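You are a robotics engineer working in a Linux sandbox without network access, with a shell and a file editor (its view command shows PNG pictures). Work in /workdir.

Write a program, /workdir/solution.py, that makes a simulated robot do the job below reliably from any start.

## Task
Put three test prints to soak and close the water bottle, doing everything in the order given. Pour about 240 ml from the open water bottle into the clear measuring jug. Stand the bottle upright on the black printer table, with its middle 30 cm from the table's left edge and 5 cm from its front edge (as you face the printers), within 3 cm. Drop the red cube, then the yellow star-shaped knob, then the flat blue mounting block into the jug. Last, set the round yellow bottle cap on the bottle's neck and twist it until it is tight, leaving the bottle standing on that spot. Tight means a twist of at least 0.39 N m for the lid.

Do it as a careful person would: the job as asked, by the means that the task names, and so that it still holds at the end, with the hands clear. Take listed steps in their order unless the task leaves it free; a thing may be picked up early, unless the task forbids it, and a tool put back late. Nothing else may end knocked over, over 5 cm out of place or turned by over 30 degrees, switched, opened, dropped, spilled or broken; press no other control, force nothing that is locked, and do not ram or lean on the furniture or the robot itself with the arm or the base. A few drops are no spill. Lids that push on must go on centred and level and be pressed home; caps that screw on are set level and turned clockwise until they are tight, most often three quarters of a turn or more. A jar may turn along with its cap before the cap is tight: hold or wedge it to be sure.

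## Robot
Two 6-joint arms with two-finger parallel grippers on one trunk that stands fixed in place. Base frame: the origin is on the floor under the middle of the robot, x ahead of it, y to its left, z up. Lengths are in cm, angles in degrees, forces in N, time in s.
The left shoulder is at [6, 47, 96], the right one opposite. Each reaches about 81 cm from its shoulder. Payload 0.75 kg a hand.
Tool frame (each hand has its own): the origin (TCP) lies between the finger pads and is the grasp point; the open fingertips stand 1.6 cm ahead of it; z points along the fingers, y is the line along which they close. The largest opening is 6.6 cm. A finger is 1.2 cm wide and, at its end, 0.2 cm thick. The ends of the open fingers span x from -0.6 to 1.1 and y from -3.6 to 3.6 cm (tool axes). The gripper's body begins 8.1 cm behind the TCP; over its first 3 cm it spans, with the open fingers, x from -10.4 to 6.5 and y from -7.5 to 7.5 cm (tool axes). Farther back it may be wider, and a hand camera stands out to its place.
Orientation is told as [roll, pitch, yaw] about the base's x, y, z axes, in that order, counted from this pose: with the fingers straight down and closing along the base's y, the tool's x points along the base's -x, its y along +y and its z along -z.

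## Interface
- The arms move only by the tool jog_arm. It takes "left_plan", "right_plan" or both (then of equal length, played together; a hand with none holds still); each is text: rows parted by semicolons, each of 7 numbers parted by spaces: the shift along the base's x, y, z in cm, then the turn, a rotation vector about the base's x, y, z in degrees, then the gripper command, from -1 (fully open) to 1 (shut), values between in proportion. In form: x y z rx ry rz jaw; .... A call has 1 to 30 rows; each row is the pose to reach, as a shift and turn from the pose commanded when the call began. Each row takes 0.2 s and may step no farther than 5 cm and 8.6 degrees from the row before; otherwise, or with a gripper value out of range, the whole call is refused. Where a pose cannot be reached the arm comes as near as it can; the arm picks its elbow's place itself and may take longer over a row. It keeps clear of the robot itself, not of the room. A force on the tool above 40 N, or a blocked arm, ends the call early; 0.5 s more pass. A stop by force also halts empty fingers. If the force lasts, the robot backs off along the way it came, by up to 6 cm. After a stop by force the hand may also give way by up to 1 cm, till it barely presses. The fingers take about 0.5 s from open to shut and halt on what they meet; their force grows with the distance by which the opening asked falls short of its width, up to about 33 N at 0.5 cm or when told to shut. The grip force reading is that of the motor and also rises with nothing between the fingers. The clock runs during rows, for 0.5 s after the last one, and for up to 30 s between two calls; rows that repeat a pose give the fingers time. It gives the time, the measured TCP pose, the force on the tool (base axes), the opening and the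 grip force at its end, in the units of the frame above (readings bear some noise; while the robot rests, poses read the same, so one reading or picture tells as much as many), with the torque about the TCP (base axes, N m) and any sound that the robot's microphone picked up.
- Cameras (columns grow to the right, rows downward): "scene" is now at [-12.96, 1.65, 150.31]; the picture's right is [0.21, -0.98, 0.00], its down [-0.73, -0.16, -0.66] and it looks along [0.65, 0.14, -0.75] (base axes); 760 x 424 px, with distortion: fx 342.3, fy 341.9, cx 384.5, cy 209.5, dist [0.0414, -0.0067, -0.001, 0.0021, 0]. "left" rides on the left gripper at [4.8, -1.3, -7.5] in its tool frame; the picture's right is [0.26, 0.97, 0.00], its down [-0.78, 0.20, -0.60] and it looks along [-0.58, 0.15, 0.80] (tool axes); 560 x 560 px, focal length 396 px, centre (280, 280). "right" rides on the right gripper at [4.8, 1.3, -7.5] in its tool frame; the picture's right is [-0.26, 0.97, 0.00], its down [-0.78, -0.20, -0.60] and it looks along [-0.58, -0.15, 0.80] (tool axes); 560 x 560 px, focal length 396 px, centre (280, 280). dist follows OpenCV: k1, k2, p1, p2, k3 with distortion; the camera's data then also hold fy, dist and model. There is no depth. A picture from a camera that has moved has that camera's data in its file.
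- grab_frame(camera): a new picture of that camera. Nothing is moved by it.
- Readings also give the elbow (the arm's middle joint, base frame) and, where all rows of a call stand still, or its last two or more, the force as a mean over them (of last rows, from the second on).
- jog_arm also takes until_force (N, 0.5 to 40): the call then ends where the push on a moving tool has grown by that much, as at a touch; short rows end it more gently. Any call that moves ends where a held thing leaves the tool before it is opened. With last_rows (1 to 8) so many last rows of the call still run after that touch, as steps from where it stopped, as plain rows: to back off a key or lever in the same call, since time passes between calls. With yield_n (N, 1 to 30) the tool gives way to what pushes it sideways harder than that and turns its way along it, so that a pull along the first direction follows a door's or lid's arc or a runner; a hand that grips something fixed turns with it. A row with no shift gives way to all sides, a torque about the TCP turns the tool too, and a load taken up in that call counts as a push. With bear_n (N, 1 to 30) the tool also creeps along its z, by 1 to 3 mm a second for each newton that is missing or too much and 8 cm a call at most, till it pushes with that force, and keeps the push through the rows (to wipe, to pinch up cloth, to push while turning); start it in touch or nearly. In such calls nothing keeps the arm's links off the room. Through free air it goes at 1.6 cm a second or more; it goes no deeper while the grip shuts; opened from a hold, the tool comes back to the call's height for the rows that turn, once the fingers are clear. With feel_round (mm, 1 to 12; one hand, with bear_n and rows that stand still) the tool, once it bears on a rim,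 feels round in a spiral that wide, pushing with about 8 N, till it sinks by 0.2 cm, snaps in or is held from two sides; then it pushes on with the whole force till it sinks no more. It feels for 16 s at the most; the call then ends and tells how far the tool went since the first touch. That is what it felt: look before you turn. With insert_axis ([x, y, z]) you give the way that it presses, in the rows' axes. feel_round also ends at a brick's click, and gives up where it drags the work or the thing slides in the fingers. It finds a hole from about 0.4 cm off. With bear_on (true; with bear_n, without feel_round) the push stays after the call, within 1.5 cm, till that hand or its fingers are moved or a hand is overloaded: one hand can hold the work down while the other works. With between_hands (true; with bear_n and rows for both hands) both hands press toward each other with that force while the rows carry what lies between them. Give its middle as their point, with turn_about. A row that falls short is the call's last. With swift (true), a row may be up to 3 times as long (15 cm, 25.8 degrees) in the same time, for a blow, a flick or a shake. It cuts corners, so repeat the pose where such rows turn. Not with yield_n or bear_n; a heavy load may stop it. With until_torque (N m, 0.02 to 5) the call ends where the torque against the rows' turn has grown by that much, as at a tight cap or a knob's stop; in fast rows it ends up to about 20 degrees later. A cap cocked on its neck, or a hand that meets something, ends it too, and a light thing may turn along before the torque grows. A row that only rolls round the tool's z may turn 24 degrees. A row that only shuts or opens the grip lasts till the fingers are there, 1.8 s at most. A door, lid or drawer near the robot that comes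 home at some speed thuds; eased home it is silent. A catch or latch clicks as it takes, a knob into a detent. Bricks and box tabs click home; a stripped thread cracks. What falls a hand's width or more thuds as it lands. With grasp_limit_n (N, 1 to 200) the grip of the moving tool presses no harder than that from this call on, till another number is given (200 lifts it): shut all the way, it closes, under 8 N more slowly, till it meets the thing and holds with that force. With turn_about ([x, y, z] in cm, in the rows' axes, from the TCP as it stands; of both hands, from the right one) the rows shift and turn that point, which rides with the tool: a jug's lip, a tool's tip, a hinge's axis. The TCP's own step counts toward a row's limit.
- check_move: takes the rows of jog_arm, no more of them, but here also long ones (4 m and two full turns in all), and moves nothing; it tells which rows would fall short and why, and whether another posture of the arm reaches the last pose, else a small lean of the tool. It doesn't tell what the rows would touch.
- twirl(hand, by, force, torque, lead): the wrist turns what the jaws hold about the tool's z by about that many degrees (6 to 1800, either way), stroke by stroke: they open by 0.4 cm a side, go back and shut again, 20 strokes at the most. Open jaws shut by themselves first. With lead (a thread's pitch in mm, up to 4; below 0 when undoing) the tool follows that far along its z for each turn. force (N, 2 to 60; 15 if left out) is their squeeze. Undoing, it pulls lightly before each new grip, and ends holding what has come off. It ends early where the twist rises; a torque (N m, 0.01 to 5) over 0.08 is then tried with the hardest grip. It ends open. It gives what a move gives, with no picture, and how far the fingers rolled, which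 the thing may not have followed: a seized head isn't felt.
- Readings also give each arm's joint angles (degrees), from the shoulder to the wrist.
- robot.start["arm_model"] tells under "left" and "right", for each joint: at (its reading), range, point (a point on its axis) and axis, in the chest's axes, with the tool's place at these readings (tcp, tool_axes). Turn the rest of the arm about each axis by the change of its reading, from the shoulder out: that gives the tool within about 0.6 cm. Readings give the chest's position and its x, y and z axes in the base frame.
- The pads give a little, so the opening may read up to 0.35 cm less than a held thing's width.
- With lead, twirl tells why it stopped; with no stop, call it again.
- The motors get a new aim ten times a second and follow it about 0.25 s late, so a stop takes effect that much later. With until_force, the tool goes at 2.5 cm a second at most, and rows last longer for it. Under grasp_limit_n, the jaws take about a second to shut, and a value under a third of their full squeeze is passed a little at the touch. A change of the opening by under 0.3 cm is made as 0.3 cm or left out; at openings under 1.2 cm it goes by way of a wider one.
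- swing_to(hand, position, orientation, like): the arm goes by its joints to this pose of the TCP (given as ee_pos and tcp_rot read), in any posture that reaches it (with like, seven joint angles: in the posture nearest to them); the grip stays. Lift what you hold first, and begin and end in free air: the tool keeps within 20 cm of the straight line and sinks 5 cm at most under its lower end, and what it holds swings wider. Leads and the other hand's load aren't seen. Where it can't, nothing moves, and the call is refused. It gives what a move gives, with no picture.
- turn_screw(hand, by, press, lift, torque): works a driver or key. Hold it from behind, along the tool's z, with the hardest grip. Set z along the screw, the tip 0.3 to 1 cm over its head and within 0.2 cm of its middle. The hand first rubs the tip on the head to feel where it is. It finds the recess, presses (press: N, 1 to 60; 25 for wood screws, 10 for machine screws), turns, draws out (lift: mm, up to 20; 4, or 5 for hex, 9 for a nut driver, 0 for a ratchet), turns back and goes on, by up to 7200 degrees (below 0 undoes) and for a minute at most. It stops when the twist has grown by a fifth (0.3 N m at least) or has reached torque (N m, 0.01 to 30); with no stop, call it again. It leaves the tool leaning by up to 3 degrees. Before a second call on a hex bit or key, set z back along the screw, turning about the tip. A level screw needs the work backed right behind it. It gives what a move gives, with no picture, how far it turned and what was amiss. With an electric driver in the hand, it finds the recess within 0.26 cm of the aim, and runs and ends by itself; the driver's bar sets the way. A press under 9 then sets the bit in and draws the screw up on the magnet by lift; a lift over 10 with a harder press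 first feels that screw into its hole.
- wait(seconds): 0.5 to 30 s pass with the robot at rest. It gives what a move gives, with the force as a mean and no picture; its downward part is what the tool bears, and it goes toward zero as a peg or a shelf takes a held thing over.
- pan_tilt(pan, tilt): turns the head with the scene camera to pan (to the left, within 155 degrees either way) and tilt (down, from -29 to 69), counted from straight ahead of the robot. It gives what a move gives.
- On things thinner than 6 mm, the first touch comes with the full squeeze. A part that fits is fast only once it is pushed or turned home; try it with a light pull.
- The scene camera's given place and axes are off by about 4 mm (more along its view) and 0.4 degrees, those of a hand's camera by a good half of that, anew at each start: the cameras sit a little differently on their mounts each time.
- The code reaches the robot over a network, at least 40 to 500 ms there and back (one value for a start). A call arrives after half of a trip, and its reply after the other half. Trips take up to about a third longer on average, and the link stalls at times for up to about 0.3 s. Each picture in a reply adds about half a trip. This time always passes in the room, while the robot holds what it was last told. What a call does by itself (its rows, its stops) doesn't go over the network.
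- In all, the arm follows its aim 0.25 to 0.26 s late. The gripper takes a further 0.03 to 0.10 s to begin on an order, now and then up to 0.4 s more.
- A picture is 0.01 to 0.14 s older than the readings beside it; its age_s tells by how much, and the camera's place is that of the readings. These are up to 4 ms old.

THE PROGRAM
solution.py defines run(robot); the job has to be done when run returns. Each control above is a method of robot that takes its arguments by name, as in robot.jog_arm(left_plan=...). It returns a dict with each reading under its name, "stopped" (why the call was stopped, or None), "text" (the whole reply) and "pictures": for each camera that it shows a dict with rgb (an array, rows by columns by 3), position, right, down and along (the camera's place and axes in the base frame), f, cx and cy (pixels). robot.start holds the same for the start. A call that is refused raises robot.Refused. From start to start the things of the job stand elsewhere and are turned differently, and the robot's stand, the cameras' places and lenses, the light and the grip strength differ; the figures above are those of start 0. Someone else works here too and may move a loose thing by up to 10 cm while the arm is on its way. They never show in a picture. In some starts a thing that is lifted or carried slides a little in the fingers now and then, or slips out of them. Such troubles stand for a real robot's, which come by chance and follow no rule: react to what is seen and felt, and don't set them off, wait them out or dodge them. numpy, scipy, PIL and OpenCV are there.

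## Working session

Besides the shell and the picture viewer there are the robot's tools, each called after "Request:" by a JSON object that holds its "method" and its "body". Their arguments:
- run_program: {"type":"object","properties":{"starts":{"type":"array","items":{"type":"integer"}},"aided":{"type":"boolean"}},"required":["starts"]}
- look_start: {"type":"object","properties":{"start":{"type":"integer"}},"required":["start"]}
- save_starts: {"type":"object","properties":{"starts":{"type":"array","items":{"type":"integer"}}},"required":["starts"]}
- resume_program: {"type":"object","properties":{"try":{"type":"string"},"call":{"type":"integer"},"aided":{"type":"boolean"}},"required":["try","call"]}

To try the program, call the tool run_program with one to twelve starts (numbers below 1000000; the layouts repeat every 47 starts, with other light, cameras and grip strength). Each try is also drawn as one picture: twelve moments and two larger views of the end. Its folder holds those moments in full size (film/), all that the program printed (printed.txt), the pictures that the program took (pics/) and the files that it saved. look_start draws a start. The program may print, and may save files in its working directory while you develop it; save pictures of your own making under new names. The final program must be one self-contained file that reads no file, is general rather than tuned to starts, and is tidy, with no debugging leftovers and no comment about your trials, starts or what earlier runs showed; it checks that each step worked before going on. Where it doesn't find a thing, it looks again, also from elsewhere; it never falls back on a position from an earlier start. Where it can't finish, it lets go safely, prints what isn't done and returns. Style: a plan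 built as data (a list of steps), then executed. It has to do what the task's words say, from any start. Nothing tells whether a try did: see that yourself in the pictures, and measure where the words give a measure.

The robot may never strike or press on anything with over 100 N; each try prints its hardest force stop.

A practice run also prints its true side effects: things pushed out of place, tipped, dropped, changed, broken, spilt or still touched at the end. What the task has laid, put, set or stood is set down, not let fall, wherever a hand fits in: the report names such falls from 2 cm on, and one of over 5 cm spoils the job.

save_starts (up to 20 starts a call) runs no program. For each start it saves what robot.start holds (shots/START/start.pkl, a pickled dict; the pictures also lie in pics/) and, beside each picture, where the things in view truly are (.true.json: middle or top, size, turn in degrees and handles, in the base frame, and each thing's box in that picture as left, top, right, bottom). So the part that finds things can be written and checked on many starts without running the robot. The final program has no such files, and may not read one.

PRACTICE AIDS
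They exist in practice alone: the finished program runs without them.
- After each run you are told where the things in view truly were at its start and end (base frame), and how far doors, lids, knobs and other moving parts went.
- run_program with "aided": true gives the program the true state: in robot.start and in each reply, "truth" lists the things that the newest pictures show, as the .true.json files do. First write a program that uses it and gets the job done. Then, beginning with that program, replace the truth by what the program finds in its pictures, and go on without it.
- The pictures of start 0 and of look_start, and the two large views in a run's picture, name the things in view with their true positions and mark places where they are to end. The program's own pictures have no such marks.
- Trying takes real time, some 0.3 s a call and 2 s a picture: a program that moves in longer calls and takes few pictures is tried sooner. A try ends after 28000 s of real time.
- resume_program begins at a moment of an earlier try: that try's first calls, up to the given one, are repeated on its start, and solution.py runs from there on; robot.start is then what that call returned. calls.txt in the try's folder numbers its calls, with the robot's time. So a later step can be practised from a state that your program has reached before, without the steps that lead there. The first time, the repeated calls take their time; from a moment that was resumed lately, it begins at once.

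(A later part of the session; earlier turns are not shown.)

```bash
cd /workdir; cat runs/026_start6/o.txt | cut -c1-200
```

```text
MOVED 32 jog_arm filament scrap (47.70 -24.10 76.20) (55.20 -31.10 76.50) 0
MOVED 33 wait filament scrap (55.20 -31.10 76.50) (47.70 -24.10 76.20) 0
MOVED 33 wait filament scrap (47.70 -24.10 76.20) (55.20 -31.10 76.50) 0
MOVED 41 grab_frame filament scrap (55.20 -31.10 76.50) (47.70 -24.10 76.20) 0
MOVED 41 grab_frame filament scrap (47.70 -24.10 76.20) (55.20 -31.10 76.50) 0
MOVED 45 jog_arm filament scrap (55.20 -31.10 76.50) (47.70 -24.10 76.20) 0
MOVED 54 jog_arm filament scrap (47.70 -24.10 76.20) (55.20 -31.10 76.50) 0
MOVED 56 grab_frame filament scrap (55.20 -31.10 76.50) (47.70 -24.10 76.20) 0
MOVED 56 grab_frame filament scrap (47.70 -24.10 76.20) (55.20 -31.10 76.50) 0
57 support [375 76 687 920 395 772 774 649 675 700 220 600 429 623 786 607 561] [-0.25 -0.25 0.08 -0.04 1.67 -1.06] [-0.04 -0.33 0.07 1.55 0.99 1.37]
57 corner [29.5 15.3 75.98] 0.00
57 found bottle ([43.18 -8.28 75.98] 0.00 0.48)
57 found jug ([35.5 10.15 75.98] 346.34 0.70)
57 found cube ([31.71 -2.7 75.98] 31.59 0.78)
57 found knob ([43.12 -16.21 75.98] 50.20 0.66)
57 found mount ([43.82 -22.68 75.98] 90.43 0.68)
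57 found cap ([32.62 -8.78 75.98] 0.00 0.79)
== done find the table and the things state 57 t 98.70
MOVED 59 jog_arm filament scrap (55.20 -31.10 76.50) (52.80 -7.00 76.30) 0
MOVED 59 jog_arm filament scrap (52.80 -7.00 76.30) (47.70 -24.10 76.20) 0
MOVED 60 wait filament scrap (47.70 -24.10 76.20) (52.80 -7.00 76.30) 0
MOVED 60 wait filament scrap (52.80 -7.00 76.30) (47.70 -24.10 76.20) 0
MOVED 61 grab_frame filament scrap (47.70 -24.10 76.20) (55.20 -31.10 76.50) 0
61 pick cap right [1.02 54. 83. 0. 5. ] [0.1 0.07 0. ] 0 0.96
MOVED 62 jog_arm bolt (42.00 2.00 40.80) (47.00 -4.00 40.80) 0
MOVED 63 wait bolt (47.00 -4.00 40.80) (42.00 2.00 40.80) 0
MOVED 63 wait bolt (42.00 2.00 40.80) (47.00 -4.00 40.80) 0
MOVED 64 jog_arm bolt (47.00 -4.00 40.80) (42.00 2.00 40.80) 0
MOVED 64 jog_arm bolt (42.00 2.00 40.80) (47.00 -4.00 40.80) 0
MOVED 65 wait bolt (47.00 -4.00 40.80) (42.00 2.00 40.80) 0
MOVED 65 wait bolt (42.00 2.00 40.80) (47.00 -4.00 40.80) 0
65 at [-0.11 0.06 0.04] [1.1 2.5 5.1]
MOVED 66 jog_arm bolt (47.00 -4.00 40.80) (42.00 2.00 40.80) 0
MOVED 66 jog_arm bolt (42.00 2.00 40.80) (47.00 -4.00 40.80) 0
MOVED 67 jog_arm bolt (47.00 -4.00 40.80) (42.00 2.00 40.80) 0
68 opening 3.07
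74 down 17.50 45 [-0.08 -0.06 0. ] [-5.3 -3.4 12.1]
MOVED 77 grab_frame filament scrap (55.20 -31.10 76.50) (47.70 -24.10 76.20) 0
MOVED 77 grab_frame filament scrap (47.70 -24.10 76.20) (55.20 -31.10 76.50) 0
77 lies [-0.15 -0.05 0. ] 0.95
== done make room around the bottle's spot state 78 t 149.20
MOVED 82 jog_arm filament scrap (55.20 -31.10 76.50) (47.70 -24.10 76.20) 0
MOVED 86 grab_frame filament scrap (47.70 -24.10 76.20) (55.20 -31.10 76.50) 0
86 bottle 20 8 3.48 [-0.51 -0.18 0. ] 0.35
MOVED 88 grab_frame filament scrap (55.20 -31.10 76.50) (52.80 -7.00 76.30) 0
MOVED 88 grab_frame filament scrap (52.80 -7.00 76.30) (55.20 -31.10 76.50) 0
MOVED 89 grab_frame filament scrap (55.20 -31.10 76.50) (52.80 -7.00 76.30) 0
MOVED 89 grab_frame filament scrap (52.80 -7.00 76.30) (55.20 -31.10 76.50) 0
89 check bottle [-0.36 -0.14 0. ] 0.19
89 search bottle [-0.36 -0.14 0. ] 0.19
89 check jug [0. 0.1 0. ] 0.40
MOVED 90 jog_arm filament scrap (55.20 -31.10 76.50) (52.80 -7.00 76.30) 0
MOVED 90 jog_arm filament scrap (52.80 -7.00 76.30) (55.20 -31.10 76.50) 0
MOVED 91 wait filament scrap (55.20 -31.10 76.50) (52.80 -7.00 76.30) 0
MOVED 91 wait filament scrap (52.80 -7.00 76.30) (55.20 -31.10 76.50) 0
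MOVED 92 jog_arm filament scrap (55.20 -31.10 76.50) (52.80 -7.00 76.30) 0
MOVED 92 jog_arm filament scrap (52.80 -7.00 76.30) (55.20 -31.10 76.50) 0
MOVED 93 jog_arm filament scrap (55.20 -31.10 76.50) (52.80 -7.00 76.30) 0
MOVED 93 jog_arm filament scrap (52.80 -7.00 76.30) (55.20 -31.10 76.50) 0
MOVED 94 jog_arm filament scrap (55.20 -31.10 76.50) (52.80 -7.00 76.30) 0
MOVED 94 jog_arm filament scrap (52.80 -7.00 76.30) (55.20 -31.10 76.50) 0
MOVED 95 jog_arm filament scrap (55.20 -31.10 76.50) (52.80 -7.00 76.30) 0
MOVED 95 jog_arm filament scrap (52.80 -7.00 76.30) (55.20 -31.10 76.50) 0
MOVED 96 grab_frame filament scrap (55.20 -31.10 76.50) (52.80 -7.00 76.30) 0
MOVED 96 grab_frame filament scrap (52.80 -7.00 76.30) (55.20 -31.10 76.50) 0
MOVED 97 jog_arm filament scrap (55.20 -31.10 76.50) (52.80 -7.00 76.30) 0
99 slid [0.01 0.01 -0.02 -0.1 -0.89 -0.05] 112 143
102 check jug [0.04 0.03 0. ] 0.36
102 pour 10 20.10 1.55
106 check jug [0.06 0.03 0. ] 0.35
108 slid [0.02 -0. -0.03 0.23 -0.79 0.04] 81 112
113 check jug [0.01 -0.03 0. ] 0.34
MOVED 116 wait filament scrap (52.80 -7.00 76.30) (55.20 -31.10 76.50) 0
MOVED 117 grab_frame filament scrap (55.20 -31.10 76.50) (52.80 -7.00 76.30) 0
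MOVED 117 grab_frame filament scrap (52.80 -7.00 76.30) (55.20 -31.10 76.50) 0
117 slid [0.03 0.01 -0.02 0.03 -0.73 0.03] 74 108
MOVED 118 grab_frame filament scrap (55.20 -31.10 76.50) (52.80 -7.00 76.30) 0
MOVED 118 grab_frame filament scrap (52.80 -7.00 76.30) (55.20 -31.10 76.50) 0
118 tilt [80. 79.76 25.09 214.91] [393.55] [0.32 -1.14 21.13]
MOVED 119 jog_arm filament scrap (55.20 -31.10 76.50) (52.80 -7.00 76.30) 0
MOVED 119 jog_arm filament scrap (52.80 -7.00 76.30) (55.20 -31.10 76.50) 0
MOVED 120 wait filament scrap (55.20 -31.10 76.50) (52.80 -7.00 76.30) 0
MOVED 120 wait filament scrap (52.80 -7.00 76.30) (55.20 -31.10 76.50) 0
MOVED 121 grab_frame filament scrap (55.20 -31.10 76.50) (52.80 -7.00 76.30) 0
MOVED 121 grab_frame filament scrap (52.80 -7.00 76.30) (55.20 -31.10 76.50) 0
121 slid [0. -0.01 -0.02 0.26 -1.01 -0.01] 76 108
MOVED 122 grab_frame filament scrap (55.20 -31.10 76.50) (52.80 -7.00 76.30) 0
MOVED 122 grab_frame filament scrap (52.80 -7.00 76.30) (55.20 -31.10 76.50) 0
122 tilt [83.76 84.3 103.76 135.33] [393.55 371.74] [0.07 -1.04 20.1 ]
MOVED 123 jog_arm filament scrap (55.20 -31.10 76.50) (52.80 -7.00 76.30) 0
MOVED 123 jog_arm filament scrap (52.80 -7.00 76.30) (55.20 -31.10 76.50) 0
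MOVED 124 wait filament scrap (55.20 -31.10 76.50) (52.80 -7.00 76.30) 0
MOVED 124 wait filament scrap (52.80 -7.00 76.30) (55.20 -31.10 76.50) 0
MOVED 125 grab_frame filament scrap (55.20 -31.10 76.50) (52.80 -7.00 76.30) 0
MOVED 125 grab_frame filament scrap (52.80 -7.00 76.30) (55.20 -31.10 76.50) 0
125 slid [0.01 -0.01 -0.02 0.23 -0.93 -0. ] 92 113
MOVED 126 grab_frame filament scrap (55.20 -31.10 76.50) (52.80 -7.00 76.30) 0
MOVED 126 grab_frame filament scrap (52.80 -7.00 76.30) (55.20 -31.10 76.50) 0
126 tilt [88.3 87.79 175.34 64.66] [393.55 371.74 362.24] [-0.05 -1.04 19.36]
MOVED 127 jog_arm filament scrap (55.20 -31.10 76.50) (52.80 -7.00 76.30) 0
MOVED 127 jog_arm filament scrap (52.80 -7.00 76.30) (55.20 -31.10 76.50) 0
MOVED 128 wait filament scrap (55.20 -31.10 76.50) (52.80 -7.00 76.30) 0
MOVED 128 wait filament scrap (52.80 -7.00 76.30) (55.20 -31.10 76.50) 0
MOVED 129 grab_frame filament scrap (55.20 -31.10 76.50) (52.80 -7.00 76.30) 0
MOVED 129 grab_frame filament scrap (52.80 -7.00 76.30) (55.20 -31.10 76.50) 0
129 slid [0.01 -0.01 -0.02 0.2 -0.93 0.02] 85 106
MOVED 130 grab_frame filament scrap (55.20 -31.10 76.50) (52.80 -7.00 76.30) 0
MOVED 130 grab_frame filament scrap (52.80 -7.00 76.30) (55.20 -31.10 76.50) 0
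130 tilt [90.04 90.28 233.21 6.79] [393.55 371.74 362.24 363.31] [-0.1 -1.02 18.85]
MOVED 131 jog_arm filament scrap (55.20 -31.10 76.50) (52.80 -7.00 76.30) 0
MOVED 131 jog_arm filament scrap (52.80 -7.00 76.30) (55.20 -31.10 76.50) 0
MOVED 132 wait filament scrap (55.20 -31.10 76.50) (52.80 -7.00 76.30) 0
MOVED 132 wait filament scrap (52.80 -7.00 76.30) (55.20 -31.10 76.50) 0
MOVED 133 grab_frame filament scrap (55.20 -31.10 76.50) (52.80 -7.00 76.30) 0
MOVED 133 grab_frame filament scrap (52.80 -7.00 76.30) (55.20 -31.10 76.50) 0
133 slid [0.01 -0. -0.02 0.15 -0.94 0.01] 88 118
MOVED 134 grab_frame filament scrap (55.20 -31.10 76.50) (52.80 -7.00 76.30) 0
MOVED 134 grab_frame filament scrap (52.80 -7.00 76.30) (55.20 -31.10 76.50) 0
134 tilt [90.6 90.52 252.77 -8.2 ] [393.55 371.74 362.24 363.31 377.88] [-0.07 -1. 18.87]
MOVED 135 jog_arm filament scrap (55.20 -31.10 76.50) (52.80 -7.00 76.30) 0
MOVED 135 jog_arm filament scrap (52.80 -7.00 76.30) (55.20 -31.10 76.50) 0
MOVED 136 jog_arm filament scrap (55.20 -31.10 76.50) (52.80 -7.00 76.30) 0
137 poured 248.20 250.81
== done pour the water into the jug state 138 t 249.20
141 slid [0.01 0. -0.02 0.05 -0.96 0. ] 97 126
144 check jug [0. 0.02 0. ] 0.57
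144 check cube [0.09 -0.08 0. ] 0.75
144 check knob [0. 0. 0.] 0.00
144 search knob [7.12 28.33 0. ] 0.16
144 check mount [0. 0. 0.] 0.00
144 search mount [11.17 -14.77 0. ] 0.06
144 check cap [0. 0. 0.] 0.00
144 search cap [4.87 39.9 0. ] 0.14
MOVED 145 jog_arm filament scrap (52.80 -7.00 76.30) (55.20 -31.10 76.50) 0
146 slid [-0. 0.01 -0.02 -0.08 -1.04 -0.06] 97 146
149 slid [0.01 -0.09 -0.22 5.28 -2.78 1.08] 78 121
151 stood 20 1.24 [0.24 0.22 0.04] 1.00 [-6.2 -7.4 11.6]
MOVED 153 jog_arm water bottle (34.80 -14.70 86.60) (34.00 -14.90 86.60) 0
160 check bottle [-0.6 0.07 0. ] 0.45
== done stand the bottle on its spot state 160 t 278.30
MOVED 162 jog_arm printed cube (32.00 -3.00 77.50) (36.70 -8.20 77.50) 0
MOVED 162 jog_arm filament scrap (55.20 -31.10 76.50) (52.80 -7.00 76.30) 0
MOVED 162 jog_arm filament scrap (52.80 -7.00 76.30) (47.70 -24.10 76.20) 0
MOVED 163 wait filament scrap (47.70 -24.10 76.20) (52.80 -7.00 76.30) 0
MOVED 163 wait filament scrap (52.80 -7.00 76.30) (47.70 -24.10 76.20) 0
MOVED 164 grab_frame filament scrap (47.70 -24.10 76.20) (52.80 -7.00 76.30) 0
MOVED 164 grab_frame filament scrap (52.80 -7.00 76.30) (47.70 -24.10 76.20) 0
164 pick cube left [3.22 208.59 96. 4. 5.09] [-0.01 0.01 0. ] -39 0.00
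trouble: the cube is not where it was
MOVED 165 wait filament scrap (47.70 -24.10 76.20) (52.80 -7.00 76.30) 0
MOVED 165 wait filament scrap (52.80 -7.00 76.30) (47.70 -24.10 76.20) 0
MOVED 166 jog_arm filament scrap (47.70 -24.10 76.20) (52.80 -7.00 76.30) 0
MOVED 166 jog_arm filament scrap (52.80 -7.00 76.30) (47.70 -24.10 76.20) 0
MOVED 167 jog_arm filament scrap (47.70 -24.10 76.20) (52.80 -7.00 76.30) 0
MOVED 167 jog_arm filament scrap (52.80 -7.00 76.30) (47.70 -24.10 76.20) 0
MOVED 168 jog_arm filament scrap (47.70 -24.10 76.20) (52.80 -7.00 76.30) 0
MOVED 168 jog_arm filament scrap (52.80 -7.00 76.30) (47.70 -24.10 76.20) 0
MOVED 169 wait filament scrap (47.70 -24.10 76.20) (52.80 -7.00 76.30) 0
MOVED 169 wait filament scrap (52.80 -7.00 76.30) (47.70 -24.10 76.20) 0
MOVED 170 jog_arm filament scrap (47.70 -24.10 76.20) (52.80 -7.00 76.30) 0
MOVED 170 jog_arm filament scrap (52.80 -7.00 76.30) (47.70 -24.10 76.20) 0
MOVED 171 jog_arm filament scrap (47.70 -24.10 76.20) (52.80 -7.00 76.30) 0
MOVED 171 jog_arm filament scrap (52.80 -7.00 76.30) (47.70 -24.10 76.20) 0
MOVED 177 jog_arm filament scrap (47.70 -24.10 76.20) (52.80 -7.00 76.30) 0
MOVED 200 jog_arm filament scrap (52.80 -7.00 76.30) (47.70 -24.10 76.20) 0
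MOVED 202 grab_frame filament scrap (47.70 -24.10 76.20) (55.20 -31.10 76.50) 0
MOVED 206 jog_arm filament scrap (55.20 -31.10 76.50) (52.80 -7.00 76.30) 0
MOVED 206 jog_arm filament scrap (52.80 -7.00 76.30) (55.20 -31.10 76.50) 0
MOVED 207 wait filament scrap (55.20 -31.10 76.50) (52.80 -7.00 76.30) 0
MOVED 207 wait filament scrap (52.80 -7.00 76.30) (55.20 -31.10 76.50) 0
MOVED 208 grab_frame filament scrap (55.20 -31.10 76.50) (47.70 -24.10 76.20) 0
MOVED 208 grab_frame filament scrap (47.70 -24.10 76.20) (55.20 -31.10 76.50) 0
MOVED 212 jog_arm filament scrap (55.20 -31.10 76.50) (47.70 -24.10 76.20) 0
MOVED 214 grab_frame filament scrap (47.70 -24.10 76.20) (52.80 -7.00 76.30) 0
MOVED 221 jog_arm filament scrap (52.80 -7.00 76.30) (55.20 -31.10 76.50) 0
MOVED 223 grab_frame filament scrap (55.20 -31.10 76.50) (47.70 -24.10 76.20) 0
MOVED 223 grab_frame filament scrap (47.70 -24.10 76.20) (55.20 -31.10 76.50) 0
224 found bottle ([33.82 -14.63 75.98] 0.00 0.47)
224 found jug ([35.5 10.13 75.98] 346.51 0.69)
224 found cube ([36.46 -7.95 75.98] 32.59 0.67)
224 found knob ([43.13 -16.2 75.98] 49.80 0.75)
224 found mount ([43.84 -22.7 75.98] 90.39 0.74)
224 found cap ([46.75 -29.7 75.98] 0.00 0.81)
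MOVED 226 jog_arm filament scrap (55.20 -31.10 76.50) (52.80 -7.00 76.30) 0
MOVED 226 jog_arm filament scrap (52.80 -7.00 76.30) (47.70 -24.10 76.20) 0
MOVED 227 wait filament scrap (47.70 -24.10 76.20) (52.80 -7.00 76.30) 0
MOVED 227 wait filament scrap (52.80 -7.00 76.30) (47.70 -24.10 76.20) 0
MOVED 228 grab_frame filament scrap (47.70 -24.10 76.20) (52.80 -7.00 76.30) 0
MOVED 228 grab_frame filament scrap (52.80 -7.00 76.30) (47.70 -24.10 76.20) 0
228 pick cube left [7.31 -57.41 63. -4. 4.93] [-0.04 -0.04 0. ] 0 0.99
MOVED 229 jog_arm filament scrap (47.70 -24.10 76.20) (52.80 -7.00 76.30) 0
MOVED 229 jog_arm filament scrap (52.80 -7.00 76.30) (47.70 -24.10 76.20) 0
MOVED 230 wait filament scrap (47.70 -24.10 76.20) (52.80 -7.00 76.30) 0
MOVED 230 wait filament scrap (52.80 -7.00 76.30) (47.70 -24.10 76.20) 0
MOVED 231 jog_arm filament scrap (47.70 -24.10 76.20) (52.80 -7.00 76.30) 0
MOVED 231 jog_arm filament scrap (52.80 -7.00 76.30) (47.70 -24.10 76.20) 0
MOVED 232 jog_arm filament scrap (47.70 -24.10 76.20) (52.80 -7.00 76.30) 0
MOVED 232 jog_arm filament scrap (52.80 -7.00 76.30) (47.70 -24.10 76.20) 0
MOVED 233 wait filament scrap (47.70 -24.10 76.20) (52.80 -7.00 76.30) 0
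MOVED 233 wait filament scrap (52.80 -7.00 76.30) (47.70 -24.10 76.20) 0
233 at [0.05 -0.05 0.09] [2.5 -1.7 6. ]
MOVED 234 jog_arm filament scrap (47.70 -24.10 76.20) (52.80 -7.00 76.30) 0
MOVED 234 jog_arm filament scrap (52.80 -7.00 76.30) (47.70 -24.10 76.20) 0
MOVED 235 jog_arm filament scrap (47.70 -24.10 76.20) (52.80 -7.00 76.30) 0
MOVED 235 jog_arm filament scrap (52.80 -7.00 76.30) (47.70 -24.10 76.20) 0
MOVED 236 jog_arm filament scrap (47.70 -24.10 76.20) (52.80 -7.00 76.30) 0
MOVED 236 jog_arm filament scrap (52.80 -7.00 76.30) (47.70 -24.10 76.20) 0
236 opening 2.94
236 drop 300 80 11.50 0.00 1.46
MOVED 237 jog_arm filament scrap (47.70 -24.10 76.20) (52.80 -7.00 76.30) 0
240 check jug [0.07 0.01 0. ] 0.54
MOVED 241 jog_arm filament scrap (52.80 -7.00 76.30) (47.70 -24.10 76.20) 0
MOVED 242 jog_arm filament scrap (47.70 -24.10 76.20) (52.80 -7.00 76.30) 0
MOVED 242 jog_arm filament scrap (52.80 -7.00 76.30) (47.70 -24.10 76.20) 0
MOVED 243 wait filament scrap (47.70 -24.10 76.20) (52.80 -7.00 76.30) 0
MOVED 243 wait filament scrap (52.80 -7.00 76.30) (47.70 -24.10 76.20) 0
MOVED 244 jog_arm filament scrap (47.70 -24.10 76.20) (52.80 -7.00 76.30) 0
249 floats cube (0.28 0.00 0.00) 0.00 0.00
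249 NOT SEEN IN JUG
== done drop the red cube into the jug state 249 t 438.40
MOVED 251 jog_arm filament scrap (52.80 -7.00 76.30) (47.70 -24.10 76.20) 0
MOVED 251 jog_arm filament scrap (47.70 -24.10 76.20) (52.80 -7.00 76.30) 0
MOVED 252 wait filament scrap (52.80 -7.00 76.30) (47.70 -24.10 76.20) 0
MOVED 252 wait filament scrap (47.70 -24.10 76.20) (52.80 -7.00 76.30) 0
MOVED 253 grab_frame filament scrap (52.80 -7.00 76.30) (55.20 -31.10 76.50) 0
253 pick knob right [2.25 274.8 120. 0. 3.7 ] [0.07 0. 0. ] 0 0.96
257 at [-0.1 0.11 0.01] [2. -0.4 5.7]
260 opening 1.64
260 drop 270 120 11.50 0.00 1.28
265 check jug [0.03 0.04 0. ] 0.61
274 floats knob (0.19 0.00 0.00) 0.00 0.00
274 NOT SEEN IN JUG
== done drop the yellow knob into the jug state 274 t 482.30
MOVED 276 jog_arm filament scrap (55.20 -31.10 76.50) (47.70 -24.10 76.20) 0
MOVED 276 jog_arm filament scrap (47.70 -24.10 76.20) (55.20 -31.10 76.50) 0
MOVED 276 jog_arm filament scrap (55.20 -31.10 76.50) (52.80 -7.00 76.30) 0
MOVED 277 wait filament scrap (52.80 -7.00 76.30) (47.70 -24.10 76.20) 0
MOVED 277 wait filament scrap (47.70 -24.10 76.20) (55.20 -31.10 76.50) 0
MOVED 277 wait filament scrap (55.20 -31.10 76.50) (52.80 -7.00 76.30) 0
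MOVED 278 grab_frame filament scrap (52.80 -7.00 76.30) (47.70 -24.10 76.20) 0
MOVED 278 grab_frame filament scrap (47.70 -24.10 76.20) (55.20 -31.10 76.50) 0
MOVED 278 grab_frame filament scrap (55.20 -31.10 76.50) (52.80 -7.00 76.30) 0
278 pick mount right [1.77 90.39 90. 0. 5.85] [-0.02 0.07 0. ] 0 1.00
MOVED 279 jog_arm filament scrap (52.80 -7.00 76.30) (47.70 -24.10 76.20) 0
MOVED 279 jog_arm filament scrap (47.70 -24.10 76.20) (55.20 -31.10 76.50) 0
MOVED 279 jog_arm filament scrap (55.20 -31.10 76.50) (52.80 -7.00 76.30) 0
MOVED 280 wait filament scrap (52.80 -7.00 76.30) (47.70 -24.10 76.20) 0
MOVED 280 wait filament scrap (47.70 -24.10 76.20) (55.20 -31.10 76.50) 0
MOVED 280 wait filament scrap (55.20 -31.10 76.50) (52.80 -7.00 76.30) 0
MOVED 281 jog_arm filament scrap (52.80 -7.00 76.30) (47.70 -24.10 76.20) 0
MOVED 281 jog_arm filament scrap (47.70 -24.10 76.20) (55.20 -31.10 76.50) 0
MOVED 281 jog_arm filament scrap (55.20 -31.10 76.50) (52.80 -7.00 76.30) 0
MOVED 282 wait filament scrap (52.80 -7.00 76.30) (47.70 -24.10 76.20) 0
MOVED 282 wait filament scrap (47.70 -24.10 76.20) (55.20 -31.10 76.50) 0
MOVED 282 wait filament scrap (55.20 -31.10 76.50) (52.80 -7.00 76.30) 0
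282 at [0.04 0.05 0.02] [1.5 1.3 4.8]
MOVED 283 jog_arm filament scrap (52.80 -7.00 76.30) (47.70 -24.10 76.20) 0
MOVED 283 jog_arm filament scrap (47.70 -24.10 76.20) (55.20 -31.10 76.50) 0
MOVED 283 jog_arm filament scrap (55.20 -31.10 76.50) (52.80 -7.00 76.30) 0
MOVED 284 jog_arm filament scrap (52.80 -7.00 76.30) (47.70 -24.10 76.20) 0
MOVED 284 jog_arm filament scrap (47.70 -24.10 76.20) (55.20 -31.10 76.50) 0
MOVED 284 jog_arm filament scrap (55.20 -31.10 76.50) (52.80 -7.00 76.30) 0
MOVED 285 jog_arm filament scrap (52.80 -7.00 76.30) (47.70 -24.10 76.20) 0
MOVED 285 jog_arm filament scrap (47.70 -24.10 76.20) (55.20 -31.10 76.50) 0
MOVED 285 jog_arm filament scrap (55.20 -31.10 76.50) (52.80 -7.00 76.30) 0
285 opening 3.90
285 drop 90 50 14.50 0.00 1.26
MOVED 286 jog_arm filament scrap (52.80 -7.00 76.30) (47.70 -24.10 76.20) 0
MOVED 287 grab_frame filament scrap (47.70 -24.10 76.20) (52.80 -7.00 76.30) 0
MOVED 287 grab_frame filament scrap (52.80 -7.00 76.30) (47.70 -24.10 76.20) 0
MOVED 288 grab_frame filament scrap (47.70 -24.10 76.20) (52.80 -7.00 76.30) 0
MOVED 288 grab_frame filament scrap (52.80 -7.00 76.30) (47.70 -24.10 76.20) 0
289 check jug [0.02 -0.01 0. ] 0.41
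298 floats mount (0.22 0.02 0.00) 0.00 0.35
298 NOT SEEN IN JUG
== done drop the blue mounting block into the jug state 298 t 520.80
MOVED 300 jog_arm filament scrap (47.70 -24.10 76.20) (52.80 -7.00 76.30) 0
MOVED 301 wait filament scrap (52.80 -7.00 76.30) (47.70 -24.10 76.20) 0
MOVED 301 wait filament scrap (47.70 -24.10 76.20) (52.80 -7.00 76.30) 0
MOVED 302 grab_frame filament scrap (52.80 -7.00 76.30) (47.70 -24.10 76.20) 0
MOVED 302 grab_frame filament scrap (47.70 -24.10 76.20) (52.80 -7.00 76.30) 0
302 bottle -50 8 2.51 [-0.19 0.12 0. ] 0.43
MOVED 303 grab_frame filament scrap (52.80 -7.00 76.30) (47.70 -24.10 76.20) 0
MOVED 303 grab_frame filament scrap (47.70 -24.10 76.20) (52.80 -7.00 76.30) 0
MOVED 304 grab_frame filament scrap (52.80 -7.00 76.30) (47.70 -24.10 76.20) 0
MOVED 304 grab_frame filament scrap (47.70 -24.10 76.20) (52.80 -7.00 76.30) 0
MOVED 305 grab_frame filament scrap (52.80 -7.00 76.30) (47.70 -24.10 76.20) 0
MOVED 305 grab_frame filament scrap (47.70 -24.10 76.20) (52.80 -7.00 76.30) 0
305 check bottle [-0.16 0.11 0. ] 0.30
305 check jug [0.01 0. 0. ] 0.47
MOVED 306 jog_arm filament scrap (52.80 -7.00 76.30) (47.70 -24.10 76.20) 0
MOVED 306 jog_arm filament scrap (47.70 -24.10 76.20) (52.80 -7.00 76.30) 0
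MOVED 306 jog_arm filament scrap (52.80 -7.00 76.30) (55.20 -31.10 76.50) 0
MOVED 307 wait filament scrap (55.20 -31.10 76.50) (47.70 -24.10 76.20) 0
MOVED 307 wait filament scrap (47.70 -24.10 76.20) (52.80 -7.00 76.30) 0
MOVED 307 wait filament scrap (52.80 -7.00 76.30) (55.20 -31.10 76.50) 0
MOVED 308 jog_arm filament scrap (55.20 -31.10 76.50) (47.70 -24.10 76.20) 0
MOVED 308 jog_arm filament scrap (47.70 -24.10 76.20) (52.80 -7.00 76.30) 0
MOVED 308 jog_arm filament scrap (52.80 -7.00 76.30) (55.20 -31.10 76.50) 0
MOVED 309 jog_arm filament scrap (55.20 -31.10 76.50) (47.70 -24.10 76.20) 0
MOVED 309 jog_arm filament scrap (47.70 -24.10 76.20) (52.80 -7.00 76.30) 0
MOVED 309 jog_arm filament scrap (52.80 -7.00 76.30) (55.20 -31.10 76.50) 0
MOVED 310 jog_arm filament scrap (55.20 -31.10 76.50) (47.70 -24.10 76.20) 0
MOVED 310 jog_arm filament scrap (47.70 -24.10 76.20) (52.80 -7.00 76.30) 0
MOVED 310 jog_arm filament scrap (52.80 -7.00 76.30) (55.20 -31.10 76.50) 0
MOVED 311 jog_arm filament scrap (55.20 -31.10 76.50) (47.70 -24.10 76.20) 0
MOVED 311 jog_arm filament scrap (47.70 -24.10 76.20) (52.80 -7.00 76.30) 0
MOVED 311 jog_arm filament scrap (52.80 -7.00 76.30) (55.20 -31.10 76.50) 0
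MOVED 312 jog_arm filament scrap (55.20 -31.10 76.50) (47.70 -24.10 76.20) 0
MOVED 312 jog_arm filament scrap (47.70 -24.10 76.20) (55.20 -31.10 76.50) 0
MOVED 312 jog_arm filament scrap (55.20 -31.10 76.50) (52.80 -7.00 76.30) 0
MOVED 313 wait filament scrap (52.80 -7.00 76.30) (47.70 -24.10 76.20) 0
MOVED 313 wait filament scrap (47.70 -24.10 76.20) (55.20 -31.10 76.50) 0
MOVED 313 wait filament scrap (55.20 -31.10 76.50) (52.80 -7.00 76.30) 0
MOVED 314 grab_frame filament scrap (52.80 -7.00 76.30) (55.20 -31.10 76.50) 0
314 pick cap right [0.69 20. 90. 0. 5. ] [0.1 -0.07 0. ] 0 0.96
318 at [-0.11 -0.05 -0.05] [-0.6 -1.1 5.6]
321 opening 3.07
MOVED 322 grab_frame filament scrap (55.20 -31.10 76.50) (47.70 -24.10 76.20) 0
MOVED 322 grab_frame filament scrap (47.70 -24.10 76.20) (55.20 -31.10 76.50) 0
322 cap in hand [-0.09 -0. 1.77] [-0.16 0.08 1.77] 0.59
MOVED 323 jog_arm filament scrap (55.20 -31.10 76.50) (47.70 -24.10 76.20) 0
MOVED 323 jog_arm filament scrap (47.70 -24.10 76.20) (55.20 -31.10 76.50) 0
MOVED 324 wait filament scrap (55.20 -31.10 76.50) (47.70 -24.10 76.20) 0
MOVED 324 wait filament scrap (47.70 -24.10 76.20) (55.20 -31.10 76.50) 0
MOVED 325 grab_frame filament scrap (55.20 -31.10 76.50) (47.70 -24.10 76.20) 0
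MOVED 325 grab_frame filament scrap (47.70 -24.10 76.20) (52.80 -7.00 76.30) 0
MOVED 325 grab_frame filament scrap (52.80 -7.00 76.30) (55.20 -31.10 76.50) 0
325 cap in hand [-0.16 0.08 1.77] [0.06 0.2 1.77] 0.62
MOVED 326 grab_frame filament scrap (55.20 -31.10 76.50) (47.70 -24.10 76.20) 0
MOVED 326 grab_frame filament scrap (47.70 -24.10 76.20) (52.80 -7.00 76.30) 0
MOVED 326 grab_frame filament scrap (52.80 -7.00 76.30) (55.20 -31.10 76.50) 0
326 ring 90 [49.72 13.87 86.48 -0.24 79.67 -40.23] [0.03 -0.1 0. ] 0.51
MOVED 327 jog_arm filament scrap (55.20 -31.10 76.50) (47.70 -24.10 76.20) 0
MOVED 327 jog_arm filament scrap (47.70 -24.10 76.20) (52.80 -7.00 76.30) 0
MOVED 327 jog_arm filament scrap (52.80 -7.00 76.30) (55.20 -31.10 76.50) 0
MOVED 328 wait filament scrap (55.20 -31.10 76.50) (47.70 -24.10 76.20) 0
MOVED 328 wait filament scrap (47.70 -24.10 76.20) (52.80 -7.00 76.30) 0
MOVED 328 wait filament scrap (52.80 -7.00 76.30) (55.20 -31.10 76.50) 0
MOVED 329 jog_arm filament scrap (55.20 -31.10 76.50) (47.70 -24.10 76.20) 0
MOVED 329 jog_arm filament scrap (47.70 -24.10 76.20) (52.80 -7.00 76.30) 0
MOVED 329 jog_arm filament scrap (52.80 -7.00 76.30) (55.20 -31.10 76.50) 0
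329 above [-0.06 0.01 1.26]
MOVED 330 jog_arm filament scrap (55.20 -31.10 76.50) (47.70 -24.10 76.20) 0
MOVED 330 jog_arm filament scrap (47.70 -24.10 76.20) (52.80 -7.00 76.30) 0
MOVED 330 jog_arm filament scrap (52.80 -7.00 76.30) (55.20 -31.10 76.50) 0
MOVED 331 jog_arm filament scrap (55.20 -31.10 76.50) (47.70 -24.10 76.20) 0
MOVED 331 jog_arm filament scrap (47.70 -24.10 76.20) (52.80 -7.00 76.30) 0
MOVED 331 jog_arm filament scrap (52.80 -7.00 76.30) (55.20 -31.10 76.50) 0
331 borne [0.13 0.08 0.93]
STOP 332 jog_arm stopped in row 3 (right hand): it sank and bears again, or is held from two sides; the commanded pose is now the measure
MOVED 332 jog_arm filament scrap (55.20 -31.10 76.50) (47.70 -24.10 76.20) 0
MOVED 332 jog_arm filament scrap (47.70 -24.10 76.20) (52.80 -7.00 76.30) 0
MOVED 332 jog_arm filament scrap (52.80 -7.00 76.30) (55.20 -31.10 76.50) 0
332 felt [0.45 0.59 0.26]
MOVED 333 jog_arm filament scrap (55.20 -31.10 76.50) (47.70 -24.10 76.20) 0
MOVED 333 jog_arm filament scrap (47.70 -24.10 76.20) (52.80 -7.00 76.30) 0
MOVED 333 jog_arm filament scrap (52.80 -7.00 76.30) (55.20 -31.10 76.50) 0
STOP 334 twirl the force on the tool changed by as much as was asked; the commanded pose is now the measured one
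MOVED 334 twirl filament scrap (55.20 -31.10 76.50) (47.70 -24.10 76.20) 0
MOVED 334 twirl filament scrap (47.70 -24.10 76.20) (52.80 -7.00 76.30) 0
MOVED 334 twirl filament scrap (52.80 -7.00 76.30) (55.20 -31.10 76.50) 0
334 twirl 190.00 the force on the tool changed by as much as was asked; the commanded pose is now the measured one [0.51 0.43 25.73] 152.37
STOP 335 twirl the jaws are shut, and hold nothing
MOVED 335 twirl filament scrap (55.20 -31.10 76.50) (47.70 -24.10 76.20) 0
MOVED 335 twirl filament scrap (47.70 -24.10 76.20) (52.80 -7.00 76.30) 0
MOVED 335 twirl filament scrap (52.80 -7.00 76.30) (55.20 -31.10 76.50) 0
335 twirl 0.00 the jaws are shut, and hold nothing [0.51 0.49 25.92] 152.31
MOVED 336 jog_arm filament scrap (55.20 -31.10 76.50) (47.70 -24.10 76.20) 0
MOVED 336 jog_arm filament scrap (47.70 -24.10 76.20) (52.80 -7.00 76.30) 0
MOVED 336 jog_arm filament scrap (52.80 -7.00 76.30) (55.20 -31.10 76.50) 0
MOVED 337 jog_arm filament scrap (55.20 -31.10 76.50) (47.70 -24.10 76.20) 0
MOVED 337 jog_arm filament scrap (47.70 -24.10 76.20) (52.80 -7.00 76.30) 0
MOVED 337 jog_arm filament scrap (52.80 -7.00 76.30) (55.20 -31.10 76.50) 0
MOVED 338 jog_arm filament scrap (55.20 -31.10 76.50) (47.70 -24.10 76.20) 0
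MOVED 338 jog_arm filament scrap (47.70 -24.10 76.20) (52.80 -7.00 76.30) 0
MOVED 338 jog_arm filament scrap (52.80 -7.00 76.30) (55.20 -31.10 76.50) 0
MOVED 339 jog_arm filament scrap (55.20 -31.10 76.50) (47.70 -24.10 76.20) 0
MOVED 339 jog_arm filament scrap (47.70 -24.10 76.20) (52.80 -7.00 76.30) 0
MOVED 339 jog_arm filament scrap (52.80 -7.00 76.30) (55.20 -31.10 76.50) 0
MOVED 340 jog_arm filament scrap (55.20 -31.10 76.50) (47.70 -24.10 76.20) 0
MOVED 340 jog_arm filament scrap (47.70 -24.10 76.20) (52.80 -7.00 76.30) 0
MOVED 340 jog_arm filament scrap (52.80 -7.00 76.30) (55.20 -31.10 76.50) 0
MOVED 341 jog_arm filament scrap (55.20 -31.10 76.50) (52.80 -7.00 76.30) 0
MOVED 341 jog_arm filament scrap (52.80 -7.00 76.30) (47.70 -24.10 76.20) 0
345 check bottle [0.26 -0.1 0. ] 0.51
== done screw the cap on tight state 345 t 646.90
== done leave the bottle on its spot state 345 t 646.90
all steps are done
```

```bash
cd /workdir; ls; wc -l src/*; cat build.sh; cat dev.py; cat solution.py
```

```text
__pycache__
an.py
ba.py
build.sh
camerr.py
data.py
dev.py
e1.py
e10.py
e11.py
e12.py
e13.py
e14.py
e15.py
e16.py
e17.py
e18.py
e19.py
e2.py
e20.py
e21.py
e22.py
e23.py
e24.py
e25.py
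e26.py
e3.py
e4.py
e5.py
e6.py
e7.py
e8.py
e9.py
ed.py
fit.py
lay.py
lib.py
mont.py
pics
recal.py
runs
shots
sol.py
solution.py
src
start0
sv.py
t1.py
t10.py
t11.py
t12.py
t13.py
t14.py
t15.py
t16.py
t17.py
t18.py
t19.py
t2.py
t20.py
t21.py
t22.py
t23.py
t24.py
t3.py
t4.py
t5.py
t6.py
t7.py
t8.py
t9.py
tab.py
truecams.pkl
v
  136 src/a_geom.py
  205 src/b_view.py
  255 src/c_arm.py
  144 src/d_room.py
  170 src/e_find.py
   96 src/f_gauge.py
  163 src/g_job.py
  166 src/h_pour.py
  149 src/i_pick.py
   89 src/j_cap.py
   70 src/k_run.py
 1643 total
cd /workdir; python3 - <<'P'
import glob
open('sol.py','w').write('\n\n'.join(open(f).read() for f in sorted(glob.glob('src/*.py'))))
P
from sol import *
import pickle,os,time,sol,copy,traceback
np.set_printoptions(precision=2,suppress=True,linewidth=220)
def fmt(x):
    if isinstance(x,(float,np.floating)):return f'{x:.2f}'
    if isinstance(x,(tuple,list)):return '('+' '.join(map(fmt,x))+')'
    return ' '.join(str(x).split()).replace('[ ','[')
def P(*a):print(*map(fmt,a),file=open('o.txt','a'))
NAMES={'bottle':'water bottle','jug':'measuring jug','cube':'printed cube','knob':'printed knob','mount':'printed mount','cap':'lid'}
CUR={'views':[],'rec':None}
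class Rec:
    """records all calls"""
    def __init__(s,robot):s._r=robot;s.start=robot.start;s.Refused=robot.Refused;s.log=[('start',{},robot.start)];s.n=0;s.true={};CUR['rec']=s
    def __getattr__(s,n):
        if n.startswith('_'):raise AttributeError(n)
        def f(**k):
            r=getattr(s._r,n)(**k);s.n+=1;s.log.append((n,k,{a:b for a,b in r.items() if a!='pictures'}))
            if r.get('stopped'):P('STOP',s.n,n,r['stopped'][:120])
            if r.get('sound') or r.get('sounds'):P('SOUND',s.n,r.get('sound') or r.get('sounds'))
            for t in r.get('truth') or []:
                if 'centre' in t:
                    o=s.true.get(t['name']);s.true[t['name']]=t
                    if o and min(o['centre'][2],t['centre'][2])>0 and abs(o['centre'][2]-t['centre'][2])<.3 and norm(np.array(o['centre'])-t['centre'])>.7 and t.get('foot_top_z',[99])[0]<76.3:P('MOVED',s.n,n,t['name'],o['centre'],t['centre'],t.get('tilt'))
            return r
        return f
    def __reduce__(s):return (int,(s.n,))
    def save(s):pickle.dump(s.log,open('log.pkl','wb'));pickle.dump(CUR['views'],open('V.pkl','wb'))
def keep(job):pickle.dump(job,open(f'state{job.robot.n}.pkl','wb'))
def log(*a):
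    R=CUR['rec']
    if R is None:return
    for x in a:
        if isinstance(x,View):
            v=copy.copy(x);v.maps={};v.features=None;v.n=R.n;v.true=dict(R.true);v.original=None;CUR['views'].append(v)
    if a[0]=='view':return
    if a[0]=='done':keep(a[2]);P('== done',a[1],'state',R.n,'t',max(x.time for x in a[2].arms.values()));return
    P(R.n,*[x for x in a if not isinstance(x,View)])
sol.print=P;sol.log=log
def restore(path,robot=None):
    job=pickle.load(open('/workdir/runs/'+path,'rb'))
    if robot is not None:
        R=Rec(robot);R.n=job.robot;job.robot=R;R.start=pickle.load(open('/workdir/runs/'+path.split('/')[0]+'/log.pkl','rb'))[0][2]
        R.log[0]=('start',{},R.start)
        for a in job.arms.values():a.robot=R
    return job
def full(robot):
    R=Rec(robot)
    try:sol.run(R)
    except Exception:P(traceback.format_exc()[-900:])
    finally:R.save()
def resume(robot,path,first,last=99):
    J=restore(path,robot)
    try:
        for words,step,args in PLAN[first:last]:
            if not J.carry_out(step,args):P('FAILED',words);J.let_go();break
            log('done',words,J)
    except Exception:P(traceback.format_exc()[-900:])
    finally:J.robot.save()
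import sys
sys.path.insert(0,'/workdir')
from dev import full
def run(robot):full(robot)
```

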